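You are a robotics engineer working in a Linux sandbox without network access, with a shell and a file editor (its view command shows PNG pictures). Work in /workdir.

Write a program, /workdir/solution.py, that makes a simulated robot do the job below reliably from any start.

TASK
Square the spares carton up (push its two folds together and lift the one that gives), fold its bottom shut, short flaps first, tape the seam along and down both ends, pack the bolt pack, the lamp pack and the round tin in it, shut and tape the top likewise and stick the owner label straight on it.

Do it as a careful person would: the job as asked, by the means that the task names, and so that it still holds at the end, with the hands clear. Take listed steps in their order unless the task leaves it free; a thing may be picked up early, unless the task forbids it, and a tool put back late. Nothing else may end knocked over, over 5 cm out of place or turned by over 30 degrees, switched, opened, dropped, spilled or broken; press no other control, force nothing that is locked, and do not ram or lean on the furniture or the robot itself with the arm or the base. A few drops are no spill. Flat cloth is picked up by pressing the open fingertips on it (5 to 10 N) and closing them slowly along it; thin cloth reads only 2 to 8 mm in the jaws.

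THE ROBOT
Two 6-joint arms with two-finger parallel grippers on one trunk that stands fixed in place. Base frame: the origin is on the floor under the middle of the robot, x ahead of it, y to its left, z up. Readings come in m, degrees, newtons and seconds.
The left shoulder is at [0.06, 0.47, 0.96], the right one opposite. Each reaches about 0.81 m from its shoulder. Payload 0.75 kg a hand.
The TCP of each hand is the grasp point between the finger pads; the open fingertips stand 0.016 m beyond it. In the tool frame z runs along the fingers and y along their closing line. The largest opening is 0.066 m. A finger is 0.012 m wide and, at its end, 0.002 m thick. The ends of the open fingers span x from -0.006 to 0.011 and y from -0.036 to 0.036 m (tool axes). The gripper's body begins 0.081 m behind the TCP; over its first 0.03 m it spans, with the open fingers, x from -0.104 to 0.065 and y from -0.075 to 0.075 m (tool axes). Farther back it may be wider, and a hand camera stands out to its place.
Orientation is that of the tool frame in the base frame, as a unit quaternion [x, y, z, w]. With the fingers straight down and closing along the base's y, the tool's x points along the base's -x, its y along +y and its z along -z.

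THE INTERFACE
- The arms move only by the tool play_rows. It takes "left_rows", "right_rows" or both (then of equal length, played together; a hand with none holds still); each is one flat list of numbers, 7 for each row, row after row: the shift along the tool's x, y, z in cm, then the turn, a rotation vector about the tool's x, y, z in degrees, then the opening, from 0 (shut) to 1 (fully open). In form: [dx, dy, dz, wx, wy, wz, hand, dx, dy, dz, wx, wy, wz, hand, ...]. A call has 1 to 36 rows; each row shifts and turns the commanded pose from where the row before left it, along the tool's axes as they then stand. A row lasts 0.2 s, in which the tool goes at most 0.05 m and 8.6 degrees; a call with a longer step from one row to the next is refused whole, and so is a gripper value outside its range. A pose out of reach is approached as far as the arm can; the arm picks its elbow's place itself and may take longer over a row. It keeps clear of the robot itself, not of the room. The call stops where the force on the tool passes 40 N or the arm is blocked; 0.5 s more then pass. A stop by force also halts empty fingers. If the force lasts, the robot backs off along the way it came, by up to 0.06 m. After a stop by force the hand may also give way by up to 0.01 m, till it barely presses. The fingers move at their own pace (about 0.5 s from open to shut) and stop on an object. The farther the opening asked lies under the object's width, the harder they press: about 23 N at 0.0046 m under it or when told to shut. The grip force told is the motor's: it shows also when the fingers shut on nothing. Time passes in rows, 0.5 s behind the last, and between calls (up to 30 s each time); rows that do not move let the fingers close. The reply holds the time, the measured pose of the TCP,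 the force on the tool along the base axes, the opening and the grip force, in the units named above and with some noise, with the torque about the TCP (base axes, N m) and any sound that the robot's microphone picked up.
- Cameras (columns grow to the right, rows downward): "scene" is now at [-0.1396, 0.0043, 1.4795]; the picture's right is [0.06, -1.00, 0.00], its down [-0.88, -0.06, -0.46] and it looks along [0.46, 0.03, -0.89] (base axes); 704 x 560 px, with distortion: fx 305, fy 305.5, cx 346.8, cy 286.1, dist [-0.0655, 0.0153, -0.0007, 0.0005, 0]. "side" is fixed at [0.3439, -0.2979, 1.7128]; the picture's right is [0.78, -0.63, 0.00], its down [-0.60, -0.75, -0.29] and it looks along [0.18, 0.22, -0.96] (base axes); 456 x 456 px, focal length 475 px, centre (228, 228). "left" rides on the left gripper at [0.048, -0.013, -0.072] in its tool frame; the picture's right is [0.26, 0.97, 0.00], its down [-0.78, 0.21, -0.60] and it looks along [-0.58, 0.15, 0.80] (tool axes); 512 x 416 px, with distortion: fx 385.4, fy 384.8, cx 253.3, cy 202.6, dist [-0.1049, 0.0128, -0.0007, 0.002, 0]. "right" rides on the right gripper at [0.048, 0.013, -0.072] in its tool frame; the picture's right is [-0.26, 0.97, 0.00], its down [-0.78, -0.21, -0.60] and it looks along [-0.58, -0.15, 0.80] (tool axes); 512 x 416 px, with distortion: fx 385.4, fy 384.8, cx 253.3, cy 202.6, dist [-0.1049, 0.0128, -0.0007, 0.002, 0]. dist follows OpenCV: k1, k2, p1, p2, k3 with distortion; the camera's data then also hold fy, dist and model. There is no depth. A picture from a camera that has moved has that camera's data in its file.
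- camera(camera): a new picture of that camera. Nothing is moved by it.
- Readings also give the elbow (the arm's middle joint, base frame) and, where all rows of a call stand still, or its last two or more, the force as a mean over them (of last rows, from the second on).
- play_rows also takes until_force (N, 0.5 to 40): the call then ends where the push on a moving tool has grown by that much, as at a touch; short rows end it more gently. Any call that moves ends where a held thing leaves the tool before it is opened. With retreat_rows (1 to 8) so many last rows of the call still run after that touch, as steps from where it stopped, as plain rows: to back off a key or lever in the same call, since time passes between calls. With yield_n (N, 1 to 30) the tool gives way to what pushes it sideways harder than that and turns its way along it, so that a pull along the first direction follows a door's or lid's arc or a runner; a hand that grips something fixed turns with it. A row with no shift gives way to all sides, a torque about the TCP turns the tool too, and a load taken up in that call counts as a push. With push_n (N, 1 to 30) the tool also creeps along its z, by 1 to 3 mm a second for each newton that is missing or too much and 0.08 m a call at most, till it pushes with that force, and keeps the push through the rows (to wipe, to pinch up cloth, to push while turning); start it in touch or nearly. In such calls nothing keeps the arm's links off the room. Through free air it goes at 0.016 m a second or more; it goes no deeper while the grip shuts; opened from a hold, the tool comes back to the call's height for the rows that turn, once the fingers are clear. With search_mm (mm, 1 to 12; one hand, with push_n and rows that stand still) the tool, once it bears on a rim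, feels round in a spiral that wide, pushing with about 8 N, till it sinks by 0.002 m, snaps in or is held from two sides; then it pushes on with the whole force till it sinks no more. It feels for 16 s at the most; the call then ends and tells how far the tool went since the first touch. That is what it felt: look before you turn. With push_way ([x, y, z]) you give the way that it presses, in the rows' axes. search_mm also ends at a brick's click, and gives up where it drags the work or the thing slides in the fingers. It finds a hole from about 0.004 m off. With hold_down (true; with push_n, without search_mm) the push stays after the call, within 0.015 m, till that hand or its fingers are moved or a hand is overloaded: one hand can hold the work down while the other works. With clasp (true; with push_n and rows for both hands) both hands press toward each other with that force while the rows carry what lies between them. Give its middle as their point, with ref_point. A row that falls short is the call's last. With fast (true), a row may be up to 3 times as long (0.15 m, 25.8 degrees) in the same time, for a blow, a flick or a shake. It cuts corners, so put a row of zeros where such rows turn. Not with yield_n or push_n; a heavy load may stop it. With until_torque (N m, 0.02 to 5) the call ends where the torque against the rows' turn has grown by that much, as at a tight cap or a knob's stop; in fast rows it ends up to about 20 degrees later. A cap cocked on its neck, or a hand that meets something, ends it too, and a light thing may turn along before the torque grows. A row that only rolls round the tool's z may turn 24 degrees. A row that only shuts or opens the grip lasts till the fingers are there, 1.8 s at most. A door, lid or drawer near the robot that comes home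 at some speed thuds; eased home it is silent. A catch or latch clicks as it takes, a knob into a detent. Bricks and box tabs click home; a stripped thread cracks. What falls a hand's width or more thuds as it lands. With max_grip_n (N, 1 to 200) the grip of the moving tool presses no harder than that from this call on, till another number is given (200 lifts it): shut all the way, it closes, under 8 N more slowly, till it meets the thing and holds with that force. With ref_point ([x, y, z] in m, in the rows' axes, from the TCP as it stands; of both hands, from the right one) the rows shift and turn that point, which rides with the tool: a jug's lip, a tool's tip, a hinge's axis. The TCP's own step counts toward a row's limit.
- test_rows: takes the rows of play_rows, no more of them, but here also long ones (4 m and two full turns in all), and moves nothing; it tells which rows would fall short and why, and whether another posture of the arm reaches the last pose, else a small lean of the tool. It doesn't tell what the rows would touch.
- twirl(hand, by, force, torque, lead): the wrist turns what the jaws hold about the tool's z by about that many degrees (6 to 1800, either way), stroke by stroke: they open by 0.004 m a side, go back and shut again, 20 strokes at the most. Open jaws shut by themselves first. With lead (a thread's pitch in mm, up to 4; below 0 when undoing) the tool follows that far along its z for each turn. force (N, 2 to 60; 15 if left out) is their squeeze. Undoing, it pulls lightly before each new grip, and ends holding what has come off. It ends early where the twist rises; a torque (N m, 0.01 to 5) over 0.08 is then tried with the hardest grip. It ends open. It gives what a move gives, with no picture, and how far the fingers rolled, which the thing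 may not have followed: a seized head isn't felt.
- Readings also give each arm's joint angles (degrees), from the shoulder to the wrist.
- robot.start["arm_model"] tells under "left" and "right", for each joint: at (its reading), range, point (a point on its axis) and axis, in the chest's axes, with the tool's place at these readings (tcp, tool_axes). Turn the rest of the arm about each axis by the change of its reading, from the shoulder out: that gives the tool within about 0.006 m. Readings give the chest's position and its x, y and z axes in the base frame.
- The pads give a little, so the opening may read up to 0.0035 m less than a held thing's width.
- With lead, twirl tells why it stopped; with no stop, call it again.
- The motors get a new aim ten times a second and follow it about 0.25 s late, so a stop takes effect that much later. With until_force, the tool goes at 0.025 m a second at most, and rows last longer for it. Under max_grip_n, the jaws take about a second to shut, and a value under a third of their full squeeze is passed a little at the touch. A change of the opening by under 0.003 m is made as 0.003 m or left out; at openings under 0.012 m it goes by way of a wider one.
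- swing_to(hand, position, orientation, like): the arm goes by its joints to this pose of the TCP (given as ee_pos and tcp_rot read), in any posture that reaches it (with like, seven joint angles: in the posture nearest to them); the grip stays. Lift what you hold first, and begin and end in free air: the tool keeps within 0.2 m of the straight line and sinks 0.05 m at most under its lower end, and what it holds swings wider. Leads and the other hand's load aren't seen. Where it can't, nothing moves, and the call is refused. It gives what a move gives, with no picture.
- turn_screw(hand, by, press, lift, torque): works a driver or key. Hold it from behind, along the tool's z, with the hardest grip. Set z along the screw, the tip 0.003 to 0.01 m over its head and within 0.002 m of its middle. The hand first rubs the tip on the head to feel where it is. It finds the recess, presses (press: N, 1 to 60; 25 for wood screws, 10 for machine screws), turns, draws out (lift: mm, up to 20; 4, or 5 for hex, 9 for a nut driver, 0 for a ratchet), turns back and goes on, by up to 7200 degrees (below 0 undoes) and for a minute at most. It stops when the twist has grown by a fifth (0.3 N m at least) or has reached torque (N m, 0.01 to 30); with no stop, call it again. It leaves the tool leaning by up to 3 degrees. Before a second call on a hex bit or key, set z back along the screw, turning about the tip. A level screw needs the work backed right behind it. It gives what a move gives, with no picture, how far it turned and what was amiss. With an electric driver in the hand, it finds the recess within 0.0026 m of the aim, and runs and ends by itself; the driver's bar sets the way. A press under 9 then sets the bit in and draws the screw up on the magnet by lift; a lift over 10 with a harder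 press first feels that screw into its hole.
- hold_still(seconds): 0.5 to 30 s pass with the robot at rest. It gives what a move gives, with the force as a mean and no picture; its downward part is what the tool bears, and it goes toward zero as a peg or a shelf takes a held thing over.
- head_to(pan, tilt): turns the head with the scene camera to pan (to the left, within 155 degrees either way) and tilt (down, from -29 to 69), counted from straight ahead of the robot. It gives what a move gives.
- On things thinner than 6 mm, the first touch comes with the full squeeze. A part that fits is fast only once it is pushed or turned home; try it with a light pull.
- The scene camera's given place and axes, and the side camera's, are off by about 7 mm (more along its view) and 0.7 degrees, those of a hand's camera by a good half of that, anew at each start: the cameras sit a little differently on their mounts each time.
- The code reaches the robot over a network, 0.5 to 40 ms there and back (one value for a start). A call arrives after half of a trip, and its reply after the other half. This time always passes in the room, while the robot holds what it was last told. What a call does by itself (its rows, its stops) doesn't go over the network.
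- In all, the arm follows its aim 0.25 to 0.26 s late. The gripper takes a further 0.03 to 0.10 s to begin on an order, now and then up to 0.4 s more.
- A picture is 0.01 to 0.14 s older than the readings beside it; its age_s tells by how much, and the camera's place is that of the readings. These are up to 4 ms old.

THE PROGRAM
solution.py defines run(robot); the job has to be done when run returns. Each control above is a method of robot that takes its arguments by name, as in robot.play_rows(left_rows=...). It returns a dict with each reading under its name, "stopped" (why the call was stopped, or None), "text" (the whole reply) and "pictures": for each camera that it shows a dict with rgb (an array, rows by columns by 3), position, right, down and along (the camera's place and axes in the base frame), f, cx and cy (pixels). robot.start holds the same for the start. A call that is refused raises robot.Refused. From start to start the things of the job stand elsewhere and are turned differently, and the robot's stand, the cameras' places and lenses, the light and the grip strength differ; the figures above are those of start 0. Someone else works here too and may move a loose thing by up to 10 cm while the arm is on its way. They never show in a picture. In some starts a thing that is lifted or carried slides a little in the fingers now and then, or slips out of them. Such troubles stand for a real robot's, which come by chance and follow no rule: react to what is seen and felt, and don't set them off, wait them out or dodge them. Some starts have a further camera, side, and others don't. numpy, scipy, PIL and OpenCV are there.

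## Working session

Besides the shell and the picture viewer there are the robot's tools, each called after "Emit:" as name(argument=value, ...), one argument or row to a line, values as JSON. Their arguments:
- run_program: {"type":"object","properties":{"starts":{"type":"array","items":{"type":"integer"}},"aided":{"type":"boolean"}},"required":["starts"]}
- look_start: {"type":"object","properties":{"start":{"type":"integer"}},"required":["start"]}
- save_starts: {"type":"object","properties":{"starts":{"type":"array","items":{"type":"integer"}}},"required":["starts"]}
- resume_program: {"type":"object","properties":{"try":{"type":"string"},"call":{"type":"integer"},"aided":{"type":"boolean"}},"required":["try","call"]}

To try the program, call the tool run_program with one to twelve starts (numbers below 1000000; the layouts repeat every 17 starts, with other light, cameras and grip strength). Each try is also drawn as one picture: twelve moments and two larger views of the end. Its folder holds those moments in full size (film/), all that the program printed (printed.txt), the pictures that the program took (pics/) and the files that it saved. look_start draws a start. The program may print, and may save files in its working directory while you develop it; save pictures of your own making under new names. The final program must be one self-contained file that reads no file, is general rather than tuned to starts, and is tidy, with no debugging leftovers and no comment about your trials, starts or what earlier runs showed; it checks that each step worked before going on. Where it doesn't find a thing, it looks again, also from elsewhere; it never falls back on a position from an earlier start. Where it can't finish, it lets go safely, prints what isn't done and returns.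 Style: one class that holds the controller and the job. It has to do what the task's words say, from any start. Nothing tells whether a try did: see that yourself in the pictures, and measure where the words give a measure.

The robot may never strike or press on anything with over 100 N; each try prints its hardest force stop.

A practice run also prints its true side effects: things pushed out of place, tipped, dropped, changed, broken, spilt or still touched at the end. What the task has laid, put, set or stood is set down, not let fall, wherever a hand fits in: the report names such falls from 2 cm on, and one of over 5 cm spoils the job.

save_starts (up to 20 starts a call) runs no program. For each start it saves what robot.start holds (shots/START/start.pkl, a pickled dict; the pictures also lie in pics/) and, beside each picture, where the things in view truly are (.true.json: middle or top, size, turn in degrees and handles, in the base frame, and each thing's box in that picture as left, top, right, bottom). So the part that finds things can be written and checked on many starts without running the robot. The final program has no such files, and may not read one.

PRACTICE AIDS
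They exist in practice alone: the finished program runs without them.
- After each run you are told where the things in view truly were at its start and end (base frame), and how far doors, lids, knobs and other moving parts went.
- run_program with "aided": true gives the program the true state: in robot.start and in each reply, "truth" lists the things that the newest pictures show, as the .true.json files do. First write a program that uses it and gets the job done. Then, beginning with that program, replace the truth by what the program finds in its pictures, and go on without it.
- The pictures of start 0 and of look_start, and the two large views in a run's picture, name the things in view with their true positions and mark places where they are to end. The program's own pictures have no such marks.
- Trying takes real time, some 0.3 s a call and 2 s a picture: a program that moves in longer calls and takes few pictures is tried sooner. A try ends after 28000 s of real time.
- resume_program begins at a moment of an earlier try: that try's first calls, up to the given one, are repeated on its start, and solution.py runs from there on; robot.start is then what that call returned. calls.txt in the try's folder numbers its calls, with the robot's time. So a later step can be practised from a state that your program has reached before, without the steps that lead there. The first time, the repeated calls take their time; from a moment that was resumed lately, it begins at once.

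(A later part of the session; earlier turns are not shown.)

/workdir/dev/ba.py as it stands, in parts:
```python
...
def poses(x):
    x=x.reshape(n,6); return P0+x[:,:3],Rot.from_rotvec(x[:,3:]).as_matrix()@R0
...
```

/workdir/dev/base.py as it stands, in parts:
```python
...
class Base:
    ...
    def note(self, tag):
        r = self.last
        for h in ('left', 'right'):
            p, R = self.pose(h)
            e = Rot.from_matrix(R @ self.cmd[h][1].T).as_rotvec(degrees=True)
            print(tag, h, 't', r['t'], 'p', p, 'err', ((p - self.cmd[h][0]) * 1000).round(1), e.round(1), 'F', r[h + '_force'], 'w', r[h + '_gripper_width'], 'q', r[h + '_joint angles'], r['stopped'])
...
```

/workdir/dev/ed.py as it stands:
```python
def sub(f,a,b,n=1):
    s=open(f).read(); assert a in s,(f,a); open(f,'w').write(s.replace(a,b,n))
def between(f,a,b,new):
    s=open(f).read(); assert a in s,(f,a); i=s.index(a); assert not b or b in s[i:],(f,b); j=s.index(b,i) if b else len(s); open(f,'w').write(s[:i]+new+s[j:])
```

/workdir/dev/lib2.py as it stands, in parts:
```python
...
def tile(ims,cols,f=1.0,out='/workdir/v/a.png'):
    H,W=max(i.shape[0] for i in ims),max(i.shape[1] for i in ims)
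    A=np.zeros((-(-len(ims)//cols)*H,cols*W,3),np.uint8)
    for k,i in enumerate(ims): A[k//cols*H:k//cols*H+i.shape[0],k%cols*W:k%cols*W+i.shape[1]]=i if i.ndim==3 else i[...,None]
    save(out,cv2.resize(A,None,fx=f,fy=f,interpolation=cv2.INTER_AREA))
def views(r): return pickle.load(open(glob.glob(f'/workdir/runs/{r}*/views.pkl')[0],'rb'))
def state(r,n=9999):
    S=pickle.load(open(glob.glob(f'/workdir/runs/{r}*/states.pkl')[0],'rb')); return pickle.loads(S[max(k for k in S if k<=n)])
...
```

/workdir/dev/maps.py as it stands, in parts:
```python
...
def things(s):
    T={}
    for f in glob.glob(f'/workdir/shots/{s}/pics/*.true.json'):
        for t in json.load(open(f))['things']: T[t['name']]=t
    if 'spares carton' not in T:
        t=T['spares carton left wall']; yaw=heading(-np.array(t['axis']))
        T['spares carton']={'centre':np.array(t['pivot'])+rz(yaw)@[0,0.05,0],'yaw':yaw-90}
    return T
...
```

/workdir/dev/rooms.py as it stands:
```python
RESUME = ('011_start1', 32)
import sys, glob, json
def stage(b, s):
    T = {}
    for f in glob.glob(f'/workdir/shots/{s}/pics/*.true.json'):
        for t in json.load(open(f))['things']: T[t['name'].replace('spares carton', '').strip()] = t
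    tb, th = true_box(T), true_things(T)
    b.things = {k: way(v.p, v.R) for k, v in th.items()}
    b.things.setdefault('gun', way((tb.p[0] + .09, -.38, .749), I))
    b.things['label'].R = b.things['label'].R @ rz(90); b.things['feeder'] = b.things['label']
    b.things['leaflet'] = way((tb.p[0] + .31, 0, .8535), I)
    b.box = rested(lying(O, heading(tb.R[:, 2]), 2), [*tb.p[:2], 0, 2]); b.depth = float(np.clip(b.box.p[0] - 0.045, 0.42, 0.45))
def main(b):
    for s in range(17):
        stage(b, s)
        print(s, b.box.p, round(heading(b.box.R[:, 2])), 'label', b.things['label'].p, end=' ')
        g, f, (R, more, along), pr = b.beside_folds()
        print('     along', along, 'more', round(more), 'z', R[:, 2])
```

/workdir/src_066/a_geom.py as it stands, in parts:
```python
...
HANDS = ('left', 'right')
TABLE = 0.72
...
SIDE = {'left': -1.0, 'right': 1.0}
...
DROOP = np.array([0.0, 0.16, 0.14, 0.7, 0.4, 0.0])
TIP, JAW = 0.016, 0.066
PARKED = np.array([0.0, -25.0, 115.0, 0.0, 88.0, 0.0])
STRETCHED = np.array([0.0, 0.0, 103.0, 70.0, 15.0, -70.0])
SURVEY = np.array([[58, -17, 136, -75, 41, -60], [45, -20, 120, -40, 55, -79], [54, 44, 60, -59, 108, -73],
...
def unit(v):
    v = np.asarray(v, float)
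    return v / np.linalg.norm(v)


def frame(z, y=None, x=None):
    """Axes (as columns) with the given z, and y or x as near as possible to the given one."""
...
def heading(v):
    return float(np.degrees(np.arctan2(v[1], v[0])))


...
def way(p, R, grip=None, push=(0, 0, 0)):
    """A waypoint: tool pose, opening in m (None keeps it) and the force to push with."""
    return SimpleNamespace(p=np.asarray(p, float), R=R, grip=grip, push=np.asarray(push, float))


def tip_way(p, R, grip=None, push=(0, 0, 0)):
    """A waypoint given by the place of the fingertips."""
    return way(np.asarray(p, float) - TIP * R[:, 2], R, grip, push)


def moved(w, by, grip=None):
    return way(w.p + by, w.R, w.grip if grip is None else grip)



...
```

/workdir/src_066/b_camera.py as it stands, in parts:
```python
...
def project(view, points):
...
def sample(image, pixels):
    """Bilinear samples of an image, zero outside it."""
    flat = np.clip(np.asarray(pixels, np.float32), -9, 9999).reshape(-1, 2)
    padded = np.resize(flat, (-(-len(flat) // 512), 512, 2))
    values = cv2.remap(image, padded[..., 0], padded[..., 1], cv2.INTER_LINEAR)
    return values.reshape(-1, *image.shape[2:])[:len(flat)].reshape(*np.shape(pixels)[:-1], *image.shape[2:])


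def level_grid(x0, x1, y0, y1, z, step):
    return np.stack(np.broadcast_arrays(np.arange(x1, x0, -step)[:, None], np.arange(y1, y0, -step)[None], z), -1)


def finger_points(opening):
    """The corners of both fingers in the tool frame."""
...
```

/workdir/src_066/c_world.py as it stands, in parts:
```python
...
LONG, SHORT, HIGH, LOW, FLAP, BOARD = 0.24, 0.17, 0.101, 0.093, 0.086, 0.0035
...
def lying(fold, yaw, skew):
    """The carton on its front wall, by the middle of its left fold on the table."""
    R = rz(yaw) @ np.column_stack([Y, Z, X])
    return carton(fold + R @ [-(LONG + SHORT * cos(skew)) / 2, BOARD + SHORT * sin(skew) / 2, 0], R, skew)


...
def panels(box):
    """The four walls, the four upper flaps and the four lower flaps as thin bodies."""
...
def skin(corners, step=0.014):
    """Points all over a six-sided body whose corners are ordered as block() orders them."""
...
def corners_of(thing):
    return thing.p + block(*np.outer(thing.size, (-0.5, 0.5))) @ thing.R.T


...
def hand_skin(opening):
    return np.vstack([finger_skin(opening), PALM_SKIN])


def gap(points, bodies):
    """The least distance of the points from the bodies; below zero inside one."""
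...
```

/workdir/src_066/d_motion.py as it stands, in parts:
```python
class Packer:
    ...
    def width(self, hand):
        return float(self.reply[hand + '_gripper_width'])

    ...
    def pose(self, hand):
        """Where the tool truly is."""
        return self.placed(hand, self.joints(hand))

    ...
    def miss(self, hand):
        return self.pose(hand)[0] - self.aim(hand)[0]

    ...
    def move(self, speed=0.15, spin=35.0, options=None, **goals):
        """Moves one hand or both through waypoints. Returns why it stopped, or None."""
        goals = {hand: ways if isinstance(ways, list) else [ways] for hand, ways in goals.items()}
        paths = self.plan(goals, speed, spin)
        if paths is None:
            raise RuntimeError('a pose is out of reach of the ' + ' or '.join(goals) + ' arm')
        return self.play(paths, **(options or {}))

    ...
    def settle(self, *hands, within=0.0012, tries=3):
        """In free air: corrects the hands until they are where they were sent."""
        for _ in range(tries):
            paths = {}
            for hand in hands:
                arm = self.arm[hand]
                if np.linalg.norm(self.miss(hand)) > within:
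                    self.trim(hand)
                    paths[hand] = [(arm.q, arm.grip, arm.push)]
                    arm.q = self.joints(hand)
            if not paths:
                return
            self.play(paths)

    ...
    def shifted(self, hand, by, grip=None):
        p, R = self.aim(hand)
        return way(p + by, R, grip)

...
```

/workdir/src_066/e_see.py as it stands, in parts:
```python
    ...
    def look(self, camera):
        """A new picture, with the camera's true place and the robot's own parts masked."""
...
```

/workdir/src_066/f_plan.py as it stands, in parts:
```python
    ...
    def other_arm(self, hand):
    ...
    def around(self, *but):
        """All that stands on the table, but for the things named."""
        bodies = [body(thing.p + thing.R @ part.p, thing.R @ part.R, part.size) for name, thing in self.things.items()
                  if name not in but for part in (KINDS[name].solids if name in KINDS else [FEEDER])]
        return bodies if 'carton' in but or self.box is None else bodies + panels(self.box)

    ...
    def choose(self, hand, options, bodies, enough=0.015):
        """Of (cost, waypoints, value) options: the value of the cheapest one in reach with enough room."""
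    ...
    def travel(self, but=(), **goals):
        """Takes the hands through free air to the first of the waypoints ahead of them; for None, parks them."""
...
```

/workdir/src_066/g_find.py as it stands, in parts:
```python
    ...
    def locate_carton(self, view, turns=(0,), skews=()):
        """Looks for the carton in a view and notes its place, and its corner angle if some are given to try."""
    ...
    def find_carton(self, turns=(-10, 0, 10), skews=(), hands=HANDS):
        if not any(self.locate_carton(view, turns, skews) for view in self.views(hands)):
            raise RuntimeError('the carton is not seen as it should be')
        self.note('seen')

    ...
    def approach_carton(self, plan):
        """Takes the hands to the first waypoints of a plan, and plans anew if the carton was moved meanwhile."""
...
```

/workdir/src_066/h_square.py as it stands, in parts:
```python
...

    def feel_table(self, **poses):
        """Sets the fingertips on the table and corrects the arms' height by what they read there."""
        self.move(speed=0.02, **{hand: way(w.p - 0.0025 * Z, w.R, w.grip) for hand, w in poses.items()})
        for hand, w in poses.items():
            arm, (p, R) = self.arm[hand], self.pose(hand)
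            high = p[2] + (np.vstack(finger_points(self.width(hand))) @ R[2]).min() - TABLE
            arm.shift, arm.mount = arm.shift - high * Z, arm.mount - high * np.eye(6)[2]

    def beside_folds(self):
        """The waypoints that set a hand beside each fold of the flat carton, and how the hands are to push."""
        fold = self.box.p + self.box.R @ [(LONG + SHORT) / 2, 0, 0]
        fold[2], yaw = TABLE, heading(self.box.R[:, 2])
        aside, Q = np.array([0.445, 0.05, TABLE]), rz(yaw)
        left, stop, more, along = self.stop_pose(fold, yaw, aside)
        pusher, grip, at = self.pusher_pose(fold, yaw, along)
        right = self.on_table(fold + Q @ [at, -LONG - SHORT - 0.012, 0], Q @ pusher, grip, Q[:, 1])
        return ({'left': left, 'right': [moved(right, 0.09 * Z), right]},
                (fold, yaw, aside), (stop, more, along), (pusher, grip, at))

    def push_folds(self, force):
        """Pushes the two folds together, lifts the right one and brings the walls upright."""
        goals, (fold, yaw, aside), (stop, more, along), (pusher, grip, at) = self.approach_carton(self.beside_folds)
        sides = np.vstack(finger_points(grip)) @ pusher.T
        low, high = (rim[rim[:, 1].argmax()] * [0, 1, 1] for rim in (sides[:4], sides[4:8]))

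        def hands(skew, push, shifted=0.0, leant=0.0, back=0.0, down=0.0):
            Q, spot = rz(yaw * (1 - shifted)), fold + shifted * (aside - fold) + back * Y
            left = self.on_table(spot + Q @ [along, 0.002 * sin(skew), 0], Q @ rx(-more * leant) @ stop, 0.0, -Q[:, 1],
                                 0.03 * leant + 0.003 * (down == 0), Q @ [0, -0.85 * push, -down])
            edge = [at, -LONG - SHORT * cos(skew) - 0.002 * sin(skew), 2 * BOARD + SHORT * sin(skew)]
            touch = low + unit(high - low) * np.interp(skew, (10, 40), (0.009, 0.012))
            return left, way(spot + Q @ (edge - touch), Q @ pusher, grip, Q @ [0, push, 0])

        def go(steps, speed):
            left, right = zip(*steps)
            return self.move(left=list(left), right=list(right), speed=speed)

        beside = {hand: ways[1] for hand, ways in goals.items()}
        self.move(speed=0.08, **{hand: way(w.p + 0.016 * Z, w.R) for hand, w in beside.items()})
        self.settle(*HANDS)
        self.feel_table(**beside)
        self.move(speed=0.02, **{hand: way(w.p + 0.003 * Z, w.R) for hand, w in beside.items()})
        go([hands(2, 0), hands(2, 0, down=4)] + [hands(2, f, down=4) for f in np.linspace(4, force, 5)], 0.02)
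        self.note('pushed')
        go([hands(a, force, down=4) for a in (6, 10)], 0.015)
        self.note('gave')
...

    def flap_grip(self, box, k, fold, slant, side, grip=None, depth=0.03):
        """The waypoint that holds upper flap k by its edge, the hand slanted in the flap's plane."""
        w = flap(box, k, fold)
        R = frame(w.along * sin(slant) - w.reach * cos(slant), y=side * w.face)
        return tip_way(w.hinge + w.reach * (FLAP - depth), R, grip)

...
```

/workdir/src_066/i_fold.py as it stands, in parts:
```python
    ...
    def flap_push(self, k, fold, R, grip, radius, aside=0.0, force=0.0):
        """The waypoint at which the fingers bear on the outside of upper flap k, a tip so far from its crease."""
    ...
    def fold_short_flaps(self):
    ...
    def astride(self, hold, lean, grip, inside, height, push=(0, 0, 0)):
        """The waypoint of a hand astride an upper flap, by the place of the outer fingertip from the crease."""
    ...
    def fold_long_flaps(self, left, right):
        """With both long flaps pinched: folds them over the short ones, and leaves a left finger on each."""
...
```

```bash
cd /workdir; python3 - <<'E'
exec(open('dev/ed.py').read())
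f='src/h_square.py'
between(f,"    def feel_table(","    def beside_folds(",'''    def feel_table(self, poses):
        """Sets the fingertips on the table and corrects the arms' height by what they read. Tells if they got there."""
        if self.move(speed=0.08, options=CAUTIOUS, **{hand: moved(w, 0.016 * Z) for hand, w in poses.items()}):
            return False
        self.settle(*poses)
        self.move(speed=0.02, **{hand: moved(w, -0.0025 * Z) for hand, w in poses.items()})
        if max(self.miss(hand)[2] for hand in poses) > 0.01:
            return False
        for hand in poses:
            arm, (p, R) = self.arm[hand], self.pose(hand)
            high = p[2] + (np.vstack(finger_points(self.width(hand))) @ R[2]).min() - TABLE
            arm.shift, arm.mount = arm.shift - high * Z, arm.mount - high * np.eye(6)[2]
        self.move(speed=0.02, **{hand: moved(w, 0.003 * Z) for hand, w in poses.items()})
        return True

''')
sub(f,"    def push_folds(self, force):",'''    def make_room(self):
        """Drags the flat carton by its top until both hands have room beside its folds."""
        for _ in range(3):
            points = np.vstack([w[1].p + hand_skin(w[1].grip) @ w[1].R.T for w in self.beside_folds()[0].values()]
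                               + [skin(corners_of(part), 0.03) for part in panels(self.box)])
            bodies = self.around('carton')
            by = max(level_grid(0.4, 0.5, -0.12, 0.02, self.box.p[2], 0.008).reshape(-1, 3) - self.box.p,
                     key=lambda by: min(gap(points + by, bodies), 0.02) - 0.15 * np.linalg.norm(by))
            self.note(f'room {gap(points, bodies):.4f} by {by} {gap(points + by, bodies):.4f}', None)
            if gap(points, bodies) > min(0.007, gap(points + by, bodies) - 0.004):
                return
            top = tip_way(self.box.p + BOARD * Z, frame(-Z, Y), JAW)
            self.travel(right=[moved(top, 0.04 * Z)])
            self.move(speed=0.05, right=[top, way(top.p, top.R, push=-7 * Z), way(top.p + by, top.R, push=3 * unit(by) - 7 * Z)])
            self.note('dragged')
            self.move(right=[moved(top, by), moved(top, by + 0.06 * Z)])
            self.box.p += by
            self.travel(right=None)
            self.find_carton()

    def push_folds(self, force, down):''')
between(f,"        beside = {hand: ways[1] for hand, ways in goals.items()}","    def flap_grip(",'''        def opens():
            go([hands(2, 0), hands(2, 0, down=down)] + [hands(2, f, down=down) for f in np.linspace(4, force, 5)], 0.02)
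            self.note('pushed')
            if self.miss('left')[2] > 0.003:
                return False
            go([hands(a, force, down=down) for a in (6, 10)], 0.015)
            self.note('gave')
            if np.linalg.norm(self.miss('right') - self.miss('left')) > 0.02:
                return False
            go([hands(a, np.interp(a, (10, 16, 25, 40, 55), (force, 12, 8, 5, 3)), down=down) for a in range(13, 56, 3)],
               0.06)
            self.note('55')
            self.box = lying(fold, yaw, 55)
            return self.locate_carton(self.look('scene'), skews=(2, 55)) and self.box.skew > 35

        if self.feel_table({hand: ways[1] for hand, ways in goals.items()}) and opens():
            go([hands(55, 2), hands(55, 2, 1), hands(60, 2, 1, 0.3)], 0.06)
            go([hands(a, 2, 1, min(1.0, (a - 50) / 30)) for a in range(65, 91, 5)], 0.07)
            self.note('square')
            go([hands(a, 1, 1, np.clip((a - 50) / 30, 0, 1), 0.07 * min(1.0, (90 - a) / 50)) for a in range(85, 29, -5)],
               0.07)
            self.box = lying(aside + 0.07 * Y, 0.0, 28.0)
        self.move(left=[self.shifted('left', by) for by in (O, O, [0, 0.005, 0.1])],
                  right=[self.shifted('right', by) for by in (O, [0, -0.015, 0.025], [0, -0.02, 0.1])])

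    def square_up(self):
        for force, down in ((18, 4), (19, 7), (21, 9), (22, 10)):
            self.make_room()
            self.push_folds(force, down)
            self.find_carton(skews=(2, 15, 28, 40))
            if self.box.skew > 15:
                return
            self.box.skew = 2.0
            self.travel(left=None, right=None)
            self.find_carton()
        raise RuntimeError('the carton does not open')

''')
sub('src/a_geom.py',"TIP, JAW = 0.016, 0.066\n","TIP, JAW = 0.016, 0.066\nCAUTIOUS = {'until_force': 22}\n")
sub('src/d_motion.py',"if np.linalg.norm(self.miss(hand)) > within:","if within < np.linalg.norm(self.miss(hand)) < 0.025:")
E
cat >> dev/rooms.py <<'E'
def main(b):
    b.find_carton = lambda *a, **k: None
    for s in range(17):
        stage(b, s)
        print(s, b.box.p, round(heading(b.box.R[:, 2])), 'label', b.things['label'].p)
        b.make_room()
E
./mk dev/rooms.py; timeout 550 python3 dev/fake.py q | grep -v "^chose" | sed 's/[0-9]* dragged, chose.*//' | grep . | cut -c1-200
```

```text
0 [ 0.4782 -0.0561  0.7265] 1 label [0.508 0.259 0.795]
room 0.0078 by [-0.0022  0.0041  0.    ] 0.0070
1 [ 0.445  -0.035   0.7265] 0 label [0.485 0.265 0.795]
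room 0.0007 by [-0.009 -0.009  0.   ] 0.0041
2 [ 0.495  -0.035   0.7265] 0 label [0.535 0.265 0.795]
room 0.0035 by [-0.003 -0.001  0.   ] 0.0035
3 [ 0.4949 -0.035   0.7265] 0 label [0.535 0.265 0.795]
room -0.0057 by [-0.0749 -0.009   0.    ] 0.0123
  File "solution.py", line 1952, in run
    main(b)
    ~~~~^^^
  File "solution.py", line 2039, in main
    b.make_room()
    ~~~~~~~~~~~^^
  File "solution.py", line 1234, in make_room
    self.travel(right=[moved(top, 0.04 * Z)])
    ~~~~~~~~~~~^^^^^^^^^^^^^^^^^^^^^^^^^^^^^^
  File "solution.py", line 1038, in travel
    raise RuntimeError(f'a pose is out of reach of the {hand} arm')
RuntimeError: a pose is out of reach of the right arm
robot time 0 cpu 8
least room between the arms [] palm {}
```

```bash
cd /workdir; cat >> dev/rooms.py <<'E'
def main(b):
    ims = []
    for s in (1, 2, 3, 7, 11, 12):
        stage(b, s)
        im = np.full((420, 660, 3), 255, np.uint8)
        P = lambda p: np.stack([330 - 600 * p[..., 1], 500 - 600 * p[..., 0]], -1).round().astype(np.int32)
        for part in b.around():
            cv2.polylines(im, [cv2.convexHull(P(corners_of(part)))], True, (0, 0, 0))
        for w in b.beside_folds()[0].values():
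            pts = w[1].p + hand_skin(w[1].grip) @ w[1].R.T
            for p in pts[pts[:, 2] < .80]: cv2.circle(im, tuple(P(p).tolist()), 0, (0, 0, 255) if p[2] < .76 else (255, 0, 0))
        cv2.putText(im, str(s), (10, 30), 0, 1, (0, 0, 0)); ims.append(im)
    cv2.imwrite('/workdir/v/a.png', np.vstack([np.hstack(ims[k:k + 2]) for k in (0, 2, 4)]))
E
rm -f v/a.png; ./mk dev/rooms.py; timeout 550 python3 dev/fake.py q | tail -3
```

```text
robot time 0 cpu 6
least room between the arms [] palm {}
```

View /workdir/v/a.png

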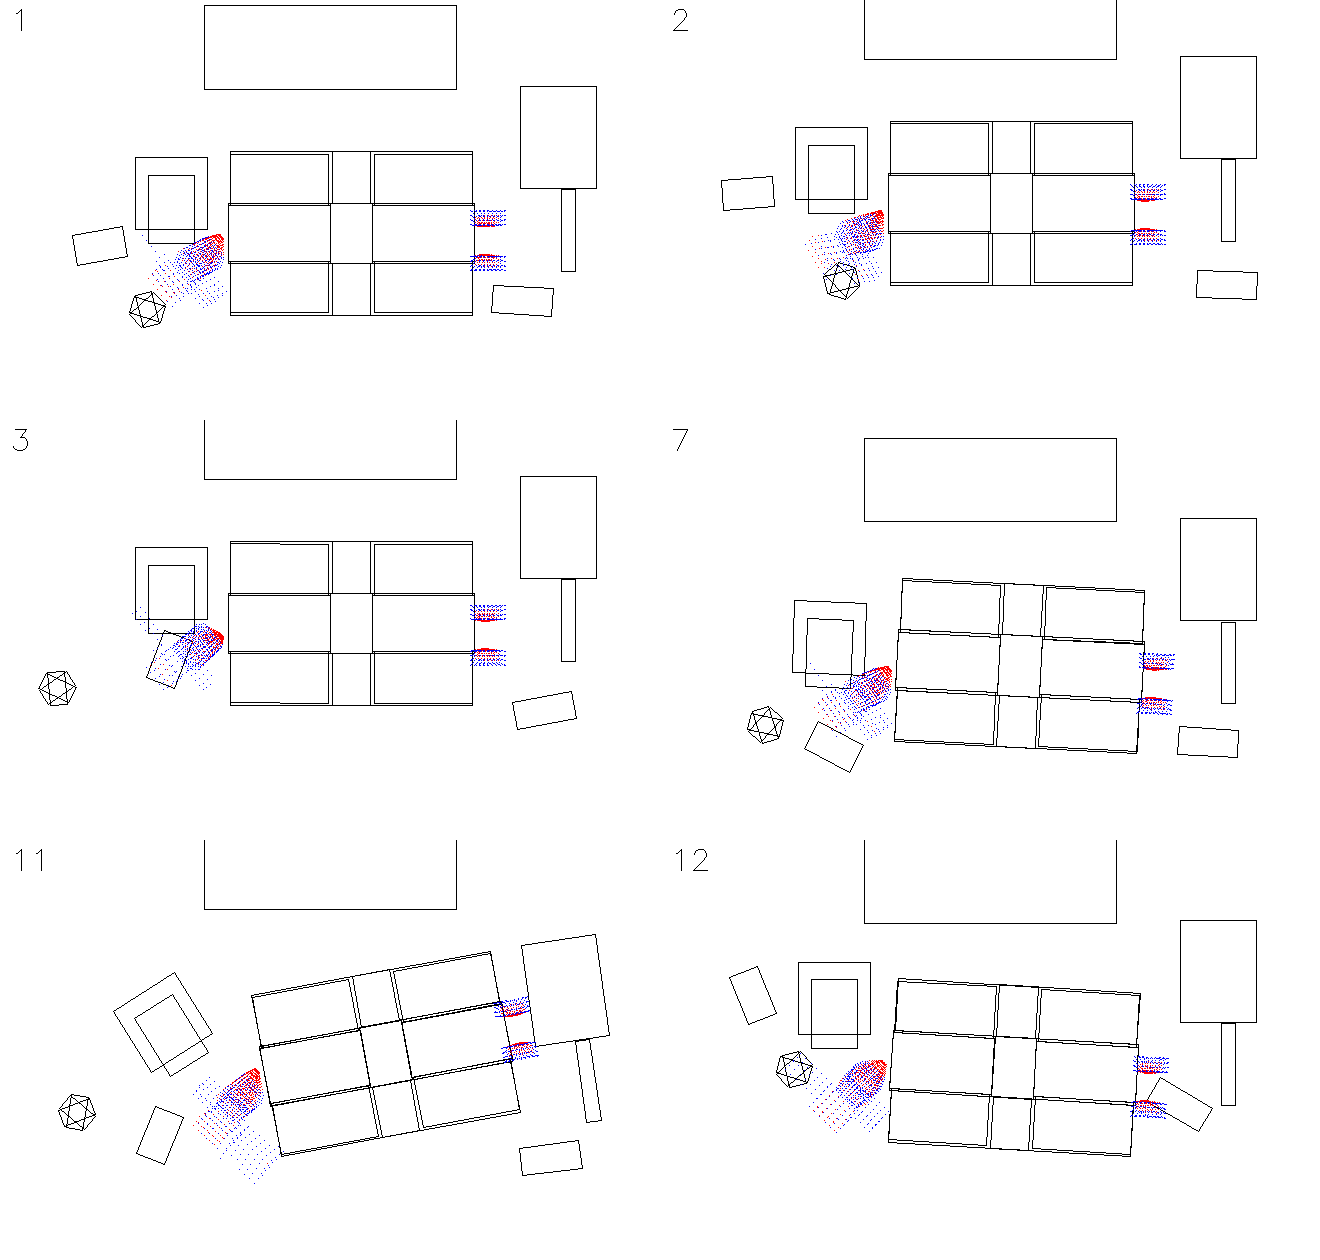

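```bash
cd /workdir; python3 - <<'E'
exec(open('dev/ed.py').read())
f='src/h_square.py'
sub(f,"key=lambda by: min(gap(points + by, bodies), 0.02) - 0.15 * np.linalg.norm(by))","key=lambda by: min(gap(points + by, bodies), 0.016) - 0.08 * np.linalg.norm(by))")
between(f,"            top = tip_way(self.box.p + BOARD * Z","    def push_folds(",'''            tops = {hand: tip_way(self.box.p + self.box.R @ [-0.13 * SIDE[hand], BOARD, 0], frame(-Z, Y), 0.04)
                    for hand in HANDS}
            self.travel(**{hand: [moved(w, 0.04 * Z)] for hand, w in tops.items()})
            self.move(speed=0.04, **{hand: [w, way(w.p, w.R, push=-5 * Z), way(w.p + by, w.R, push=2 * unit(by) - 5 * Z)]
                                     for hand, w in tops.items()})
            self.note('dragged')
            self.move(**{hand: [moved(w, by), moved(w, by + 0.05 * Z)] for hand, w in tops.items()})
            self.box.p += by
            self.travel(left=None, right=None)
            self.find_carton()

''')
E
cat >> dev/rooms.py <<'E'
def main(b):
    b.find_carton = lambda *a, **k: None
    for s in range(17):
        stage(b, s)
        print(s, b.box.p, round(heading(b.box.R[:, 2])), 'label', b.things['label'].p)
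        b.make_room()
E
./mk dev/rooms.py; timeout 550 python3 dev/fake.py q | grep -v "^chose" | sed 's/[0-9]* dragged, chose.*//' | grep . | cut -c1-200
```

```text
0 [ 0.4782 -0.0561  0.7265] 1 label [0.508 0.259 0.795]
room 0.0078 by [-0.0022  0.0041  0.    ] 0.0070
1 [ 0.445  -0.035   0.7265] 0 label [0.485 0.265 0.795]
room 0.0007 by [-0.025 -0.025  0.   ] 0.0064
room 0.0069 by [0.    0.008 0.   ] 0.0094
2 [ 0.495  -0.035   0.7265] 0 label [0.535 0.265 0.795]
room 0.0035 by [ 0.005 -0.009  0.   ] 0.0042
3 [ 0.4949 -0.035   0.7265] 0 label [0.535 0.265 0.795]
room -0.0057 by [-0.0909 -0.001   0.    ] 0.0143
room 0.0200 by [0. 0. 0.] 0.0200
4 [ 0.4631 -0.0573  0.7265] -6 label [0.61  0.249 0.795]
room 0.0065 by [ 0.0129 -0.0027  0.    ] 0.0146
room 0.0108 by [ 0.008 -0.016  0.   ] 0.0157
5 [ 0.495  -0.035   0.7265] 0 label [0.535 0.265 0.795]
room 0.0040 by [-0.003 -0.017  0.   ] 0.0093
room 0.0112 by [0. 0. 0.] 0.0112
6 [ 0.3869 -0.0347  0.7265] 9 label [0.472 0.293 0.795]
room 0.0065 by [ 0.0411 -0.0493  0.    ] 0.0118
room 0.0145 by [0. 0. 0.] 0.0145
7 [ 0.4242 -0.049   0.7265] -3 label [0.445 0.269 0.795]
room -0.0082 by [-0.0122 -0.027   0.    ] -0.0009
room 0.0064 by [ 0.    -0.016  0.   ] 0.0119
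room 0.0119 by [0. 0. 0.] 0.0119
8 [ 0.3991 -0.089   0.7265] -4 label [0.485 0.27  0.795]
room 0.0135 by [ 0.0049 -0.003   0.    ] 0.0134
9 [ 0.4949 -0.035   0.7265] 0 label [0.535 0.265 0.795]
room -0.0050 by [-0.0829  0.023   0.    ] 0.0103
room 0.0103 by [0. 0. 0.] 0.0103
10 [ 0.4215 -0.0253  0.7265] 7 label [0.609 0.27  0.795]
room 0.0157 by [-0.0015 -0.0027  0.    ] 0.0180
11 [ 0.4778 -0.0925  0.7265] 11 label [0.508 0.265 0.795]
room 0.0008 by [-0.0338  0.0085  0.    ] 0.0163
room 0.0094 by [-0.016  0.008  0.   ] 0.0181
12 [ 0.4547 -0.0395  0.7265] -3 label [0.544 0.26  0.795]
room -0.0071 by [-0.0187  0.0275  0.    ] 0.0148
room 0.0097 by [-0.024  0.     0.   ] 0.0165
13 [ 0.3889 -0.0059  0.7265] -1 label [0.508 0.264 0.795]
room 0.0094 by [ 0.0151 -0.0141  0.    ] 0.0204
14 [ 0.4949 -0.035   0.7265] 0 label [0.535 0.265 0.795]
room -0.0023 by [ 0.0051 -0.025   0.    ] 0.0011
15 [ 0.4948 -0.035   0.7265] 0 label [0.535 0.265 0.795]
room -0.0012 by [-0.0028 -0.001   0.    ] -0.0006
16 [ 0.495  -0.035   0.7265] 0 label [0.535 0.265 0.795]
room -0.0058 by [-0.011 -0.009  0.   ] -0.0035
robot time 124 cpu 40
least room between the arms [] palm {}
```

```bash
cd /workdir; python3 - <<'E'
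exec(open('dev/ed.py').read())
f='src/h_square.py'
sub(f,"def beside_folds(self):","def beside_folds(self, by=O):")
sub(f,"fold = self.box.p + self.box.R @ [(LONG + SHORT) / 2, 0, 0]","fold = self.box.p + by + self.box.R @ [(LONG + SHORT) / 2, 0, 0]")
between(f,"    def make_room(","            tops = {",'''    def room_beside(self, by):
        """The room that the flat carton and the hands beside its folds would have if it were shifted so far."""
        bodies = self.around('carton')
        room = gap(np.vstack([skin(corners_of(part), 0.03) for part in panels(self.box)]) + by, bodies)
        if room < 0.006:
            return room - 0.01
        return min(room, *(gap(w[1].p + hand_skin(w[1].grip) @ w[1].R.T, bodies) for w in self.beside_folds(by)[0].values()))

    def make_room(self):
        """Drags the flat carton by its top until both hands have room beside its folds."""
        for _ in range(3):
            room, by = self.room_beside(O), O
            shifts = level_grid(0.39, 0.495, -0.1, 0.005, self.box.p[2], 0.015).reshape(-1, 3) - self.box.p
            for shift in sorted(shifts, key=np.linalg.norm):
                if room < 0.007:
                    room, by = max((room, by), (self.room_beside(shift) - 0.004, shift), key=lambda place: place[0])
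            self.note(f'room {self.room_beside(O):.4f} by {by} {room:.4f}', None)
            if not by.any():
                return
''')
E
./mk dev/rooms.py; timeout 550 python3 dev/fake.py q | grep -v "^chose" | sed 's/[0-9]* dragged, chose.*//' | grep . | cut -c1-200
```

```text
0 [ 0.4782 -0.0561  0.7265] 1 label [0.508 0.259 0.795]
room 0.0078 by [0. 0. 0.] 0.0078
1 [ 0.445  -0.035   0.7265] 0 label [0.485 0.265 0.795]
room 0.0007 by [-0.01  -0.005  0.   ] 0.0094
room 0.0134 by [0. 0. 0.] 0.0134
2 [ 0.495  -0.035   0.7265] 0 label [0.535 0.265 0.795]
room 0.0035 by [-0.03  -0.005  0.   ] 0.0108
room 0.0148 by [0. 0. 0.] 0.0148
3 [ 0.4949 -0.035   0.7265] 0 label [0.535 0.265 0.795]
room -0.0057 by [-0.0299 -0.005   0.    ] 0.0145
room 0.0185 by [0. 0. 0.] 0.0185
4 [ 0.4631 -0.0573  0.7265] -6 label [0.61  0.249 0.795]
room 0.0065 by [0.0169 0.0023 0.    ] 0.0101
room 0.0141 by [0. 0. 0.] 0.0141
5 [ 0.495  -0.035   0.7265] 0 label [0.535 0.265 0.795]
room 0.0040 by [-0.   -0.02  0.  ] 0.0078
room 0.0118 by [0. 0. 0.] 0.0118
6 [ 0.3869 -0.0347  0.7265] 9 label [0.472 0.293 0.795]
room 0.0065 by [ 0.0331 -0.0203  0.    ] 0.0070
room 0.0110 by [0. 0. 0.] 0.0110
7 [ 0.4242 -0.049   0.7265] -3 label [0.445 0.269 0.795]
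room -0.0082 by [-0.0192 -0.051   0.    ] 0.0048
room 0.0088 by [0. 0. 0.] 0.0088
8 [ 0.3991 -0.089   0.7265] -4 label [0.485 0.27  0.795]
room 0.0135 by [0. 0. 0.] 0.0135
9 [ 0.4949 -0.035   0.7265] 0 label [0.535 0.265 0.795]
room -0.0050 by [-0.0749  0.025   0.    ] 0.0080
room 0.0120 by [0. 0. 0.] 0.0120
10 [ 0.4215 -0.0253  0.7265] 7 label [0.609 0.27  0.795]
room 0.0157 by [0. 0. 0.] 0.0157
11 [ 0.4778 -0.0925  0.7265] 11 label [0.508 0.265 0.795]
room 0.0008 by [-0.0128  0.0075  0.    ] 0.0071
room 0.0111 by [0. 0. 0.] 0.0111
12 [ 0.4547 -0.0395  0.7265] -3 label [0.544 0.26  0.795]
room -0.0071 by [-0.0347  0.0295  0.    ] 0.0091
room 0.0131 by [0. 0. 0.] 0.0131
13 [ 0.3889 -0.0059  0.7265] -1 label [0.508 0.264 0.795]
room 0.0094 by [0. 0. 0.] 0.0094
14 [ 0.4949 -0.035   0.7265] 0 label [0.535 0.265 0.795]
room -0.0023 by [-0.0299 -0.02    0.    ] 0.0038
room 0.0078 by [0. 0. 0.] 0.0078
15 [ 0.4948 -0.035   0.7265] 0 label [0.535 0.265 0.795]
room -0.0012 by [-0.0298 -0.02    0.    ] 0.0037
room 0.0077 by [0. 0. 0.] 0.0077
16 [ 0.495  -0.035   0.7265] 0 label [0.535 0.265 0.795]
room -0.0058 by [-0.06   0.025  0.   ] 0.0089
room 0.0129 by [0. 0. 0.] 0.0129
robot time 159 cpu 295
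least room between the arms [] palm {}
```

```bash
cd /workdir; python3 - <<'E'
exec(open('dev/ed.py').read())
f='src/i_fold.py'
between(f,"    def fold_short_flaps(self):","    def astride(",'''    def fold_short_flaps(self):
        """Folds both short flaps; a hand that lands on a long flap's edge backs off and tries beside it."""
        arcs, aside = self.approach_carton(self.folding_short)[0], dict.fromkeys(HANDS, -0.004)
        self.settle(*HANDS, within=0.003)
        for _ in range(4):
            ways = {hand: [way(w.p + aside[hand] * X, w.R, w.grip, w.push) for w in arc] for hand, arc in arcs.items()}
            self.move(speed=0.06, **{hand: w[1:] for hand, w in ways.items()})
            self.note('folded')
            stuck = [hand for hand in HANDS if self.miss(hand)[2] > 0.012]
            for hand in stuck:
                aside[hand] -= 0.007 * np.sign(self.miss(hand)[0])
            self.move(speed=0.1, **{hand: [moved(back, 0) for back in w[-2:0 if stuck else 3:-1]]
                                    for hand, w in ways.items()})
            if not stuck:
                self.box.flaps[0, [0, 2]] = 62
                return
        raise RuntimeError('a short flap does not go down')

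''')
between(f,"            arc = [self.flap_push(k, fold, R, JAW, np.interp(fold, (30, 50, 90)","    def fold_long_flaps(",'''            arc = [self.flap_push(k, fold, R, JAW, radius, along, force) for fold, radius, force in
                   ((-12, 0.068, 0), (0, 0.068, 0), (15, 0.068, 3), (30, 0.062, 3), (50, 0.049, 3), (62, 0.047, 3),
                    (75, 0.05, 5), (90, 0.054, 6))]
            ways = [moved(arc[0], 0.03 * Z)] + arc + [way(arc[-1].p, R, push=-8 * Z)]
            options.append((1e-4 * abs(slant), ways, ways))
        ways = self.choose(hand, options, self.other_arm(hand) + self.around('carton'))
        self.travel(**{hand: ways})
        self.settle(hand, within=0.003)
        for wider in (0.0, 0.007, 0.014):
            arc = [way(a.p + wider * (n < 6) * w.out, a.R, a.grip, a.push) for n, a in enumerate(ways[1:])]
            stopped = self.move(speed=0.06, **{hand: arc})
            self.note('folded')
            if not stopped and self.miss(hand)[2] < 0.008:
                self.box.flaps[0, k] = 90
                return ways[:-1]
            self.move(speed=0.06, **{hand: [self.shifted(hand, 0.02 * w.out), moved(ways[3], 0)]})
            ways[1:3] = [moved(ways[3], 0)] * 2
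        raise RuntimeError('a long flap does not go down')

''')
E
grep -n "astride')" -B6 -A3 src/i_fold.py
```

```text
171-        self.box.flaps[0, 3] = 45
172-        hold = (3, 0.03, -42, 1)
173-        ways = [self.outer_push(hold, fold, 0, 0.055, max(0, fold - 45) / 7.5, 0.06) for fold in (30, 45, 60, 75, 90)]
174-        self.travel(left=[moved(ways[0], 0.03 * Z)] + ways)
175-        self.move(speed=0.06, left=ways + [way(ways[-1].p, ways[-1].R, push=-15 * Z)])
176-        self.box.flaps[0] = 90
177:        self.note('astride')
178-        self.move(right=moved(second[3], 0))
179-
180-    def shut(self):
```

```bash
cd /workdir; python3 - <<'E'
exec(open('dev/ed.py').read())
f='src/i_fold.py'
sub(f,"            ways[1:3] = [moved(ways[3], 0)] * 2\n","")
sub(f,"        self.note('astride')\n","        self.note('astride')\n        if np.linalg.norm(self.miss('left')) > 0.016:\n            raise RuntimeError('the long flaps do not lie shut')\n")
E
cat > dev/q1.py <<'E'
exec(open('/workdir/dev/lib2.py').read())
for r in ('066_start1','066_start4'):
    V=views(r)
    for v in V:
        if v.n>100: print(r, v.n, v.camera, end='; ')
    print()
E
timeout 100 python3 dev/q1.py; grep -n "tape {" -B1 runs/066_start[14]/printed.txt | cut -c1-200
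```

```text
066_start1 124 right; 066_start1 127 right; 066_start1 128 scene; 066_start1 133 scene; 066_start1 152 scene; 066_start1 153 scene; 066_start1 155 right; 066_start1 165 scene; 066_start1 167 scene; 066_start1 176 scene; 066_start1 177 scene; 066_start1 181 left; 066_start1 185 scene; 066_start1 192 scene; 066_start1 194 left; 066_start1 197 left; 066_start1 200 scene; 066_start1 201 scene; 066_start1 204 right; 066_start1 209 scene; 066_start1 213 scene; 066_start1 215 right; 066_start1 218 right; 066_start1 221 scene; 066_start1 222 scene; 066_start1 225 left; 066_start1 229 scene; 066_start1 233 scene; 066_start1 235 left; 066_start1 238 left; 066_start1 241 scene; 066_start1 243 scene; 
066_start4 108 right; 066_start4 109 scene; 066_start4 114 scene; 066_start4 133 scene; 066_start4 134 scene; 066_start4 136 right; 066_start4 146 scene; 066_start4 148 scene; 066_start4 155 scene; 066_start4 156 scene; 066_start4 161 left; 066_start4 165 scene; 066_start4 172 scene; 066_start4 174 left; 066_start4 177 left; 066_start4 180 scene; 066_start4 181 scene; 066_start4 184 right; 066_start4 188 scene; 066_start4 192 scene; 066_start4 194 right; 066_start4 197 right; 066_start4 200 scene; 066_start4 201 scene; 066_start4 204 left; 066_start4 208 scene; 066_start4 214 scene; 066_start4 216 left; 066_start4 219 left; 066_start4 222 scene; 066_start4 224 scene; 066_start4 228 scene; 066_start4 233 scene; 066_start4 235 scene; 066_start4 260 right; 066_start4 262 right; 066_start4 263 scene; 066_start4 268 scene; 066_start4 288 scene; 066_start4 289 scene; 066_start4 291 right; 066_start4 293 scene; 066_start4 298 scene; 066_start4 303 scene; 066_start4 317 scene; 
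runs/066_start1/printed.txt-99-chose right room 0.0300 cost 0.0000
runs/066_start1/printed.txt:100:  tape {'the seam': 1.0, 'the near end': 1.0, 'the far end': 0.004168960265815258}
--
runs/066_start4/printed.txt-89-chose right room 0.0300 cost 0.0000
runs/066_start4/printed.txt:90:  tape {'the seam': 1.0, 'the near end': 1.0, 'the far end': 0.45281052589416504}
--
runs/066_start4/printed.txt-193-chose right room 0.0300 cost 0.0000
runs/066_start4/printed.txt:194:  tape {'the seam': 0.6694491505622864, 'the near end': 1.0, 'the far end': 1.0}
```

```bash
cd /workdir; cat > dev/q1.py <<'E'
exec(open('/workdir/dev/lib2.py').read())
ims=[]
for r,n in (('066_start1',155),('066_start4',136),('066_start4',291)):
    v=[v for v in views(r) if v.n==n][0]; box=state(r,n)['box']
    im=np.clip(v.rgb*1.5,0,255).astype(np.uint8)
    for across in (0,.05):
        P=np.array([box.p + box.R @ [-(LONG/2+BOARD), across, (HIGH + BOARD) / 2 - d] for d in np.linspace(.012,.034,4)])
        px=project(v,P); print(r,n,across,sample(cv2.GaussianBlur(v.rgb,(0,0),2),px).tolist())
        for p in px: cv2.circle(im,tuple(p.round().astype(int).tolist()),2,(0,255,0))
    ims.append(im)
tile(ims,3,0.8)
E
rm -f v/a.png; timeout 100 python3 dev/q1.py
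```

```text
066_start1 155 0 [[104, 69, 42], [102, 66, 38], [101, 64, 35], [100, 63, 33]]
066_start1 155 0.05 [[92, 68, 42], [92, 67, 42], [92, 67, 42], [90, 66, 41]]
066_start4 136 0 [[82, 53, 28], [81, 51, 24], [82, 50, 22], [81, 50, 20]]
066_start4 136 0.05 [[78, 60, 38], [77, 60, 38], [79, 60, 39], [80, 61, 39]]
066_start4 291 0 [[73, 44, 14], [73, 44, 13], [72, 44, 13], [71, 43, 13]]
066_start4 291 0.05 [[68, 52, 33], [68, 52, 31], [68, 52, 33], [68, 52, 32]]
```

View /workdir/v/a.png

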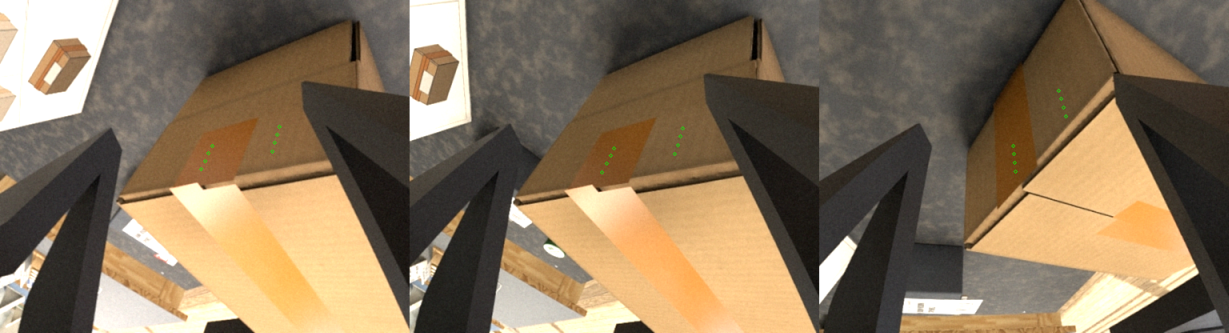

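```bash
cd /workdir; cat > dev/q1.py <<'E'
exec(open('/workdir/dev/lib2.py').read())
V={v.n:v for v in views('066_start4')}
ims=[cv2.resize(V[n].rgb[130:400,130:470],(512,416),interpolation=cv2.INTER_CUBIC) for n in (298,303,317)]+[V[n].rgb for n in (177,197,219,161,184,204)]
tile(ims,3,0.8)
E
rm -f v/a.png; timeout 100 python3 dev/q1.py
```

```text
(no output)
```

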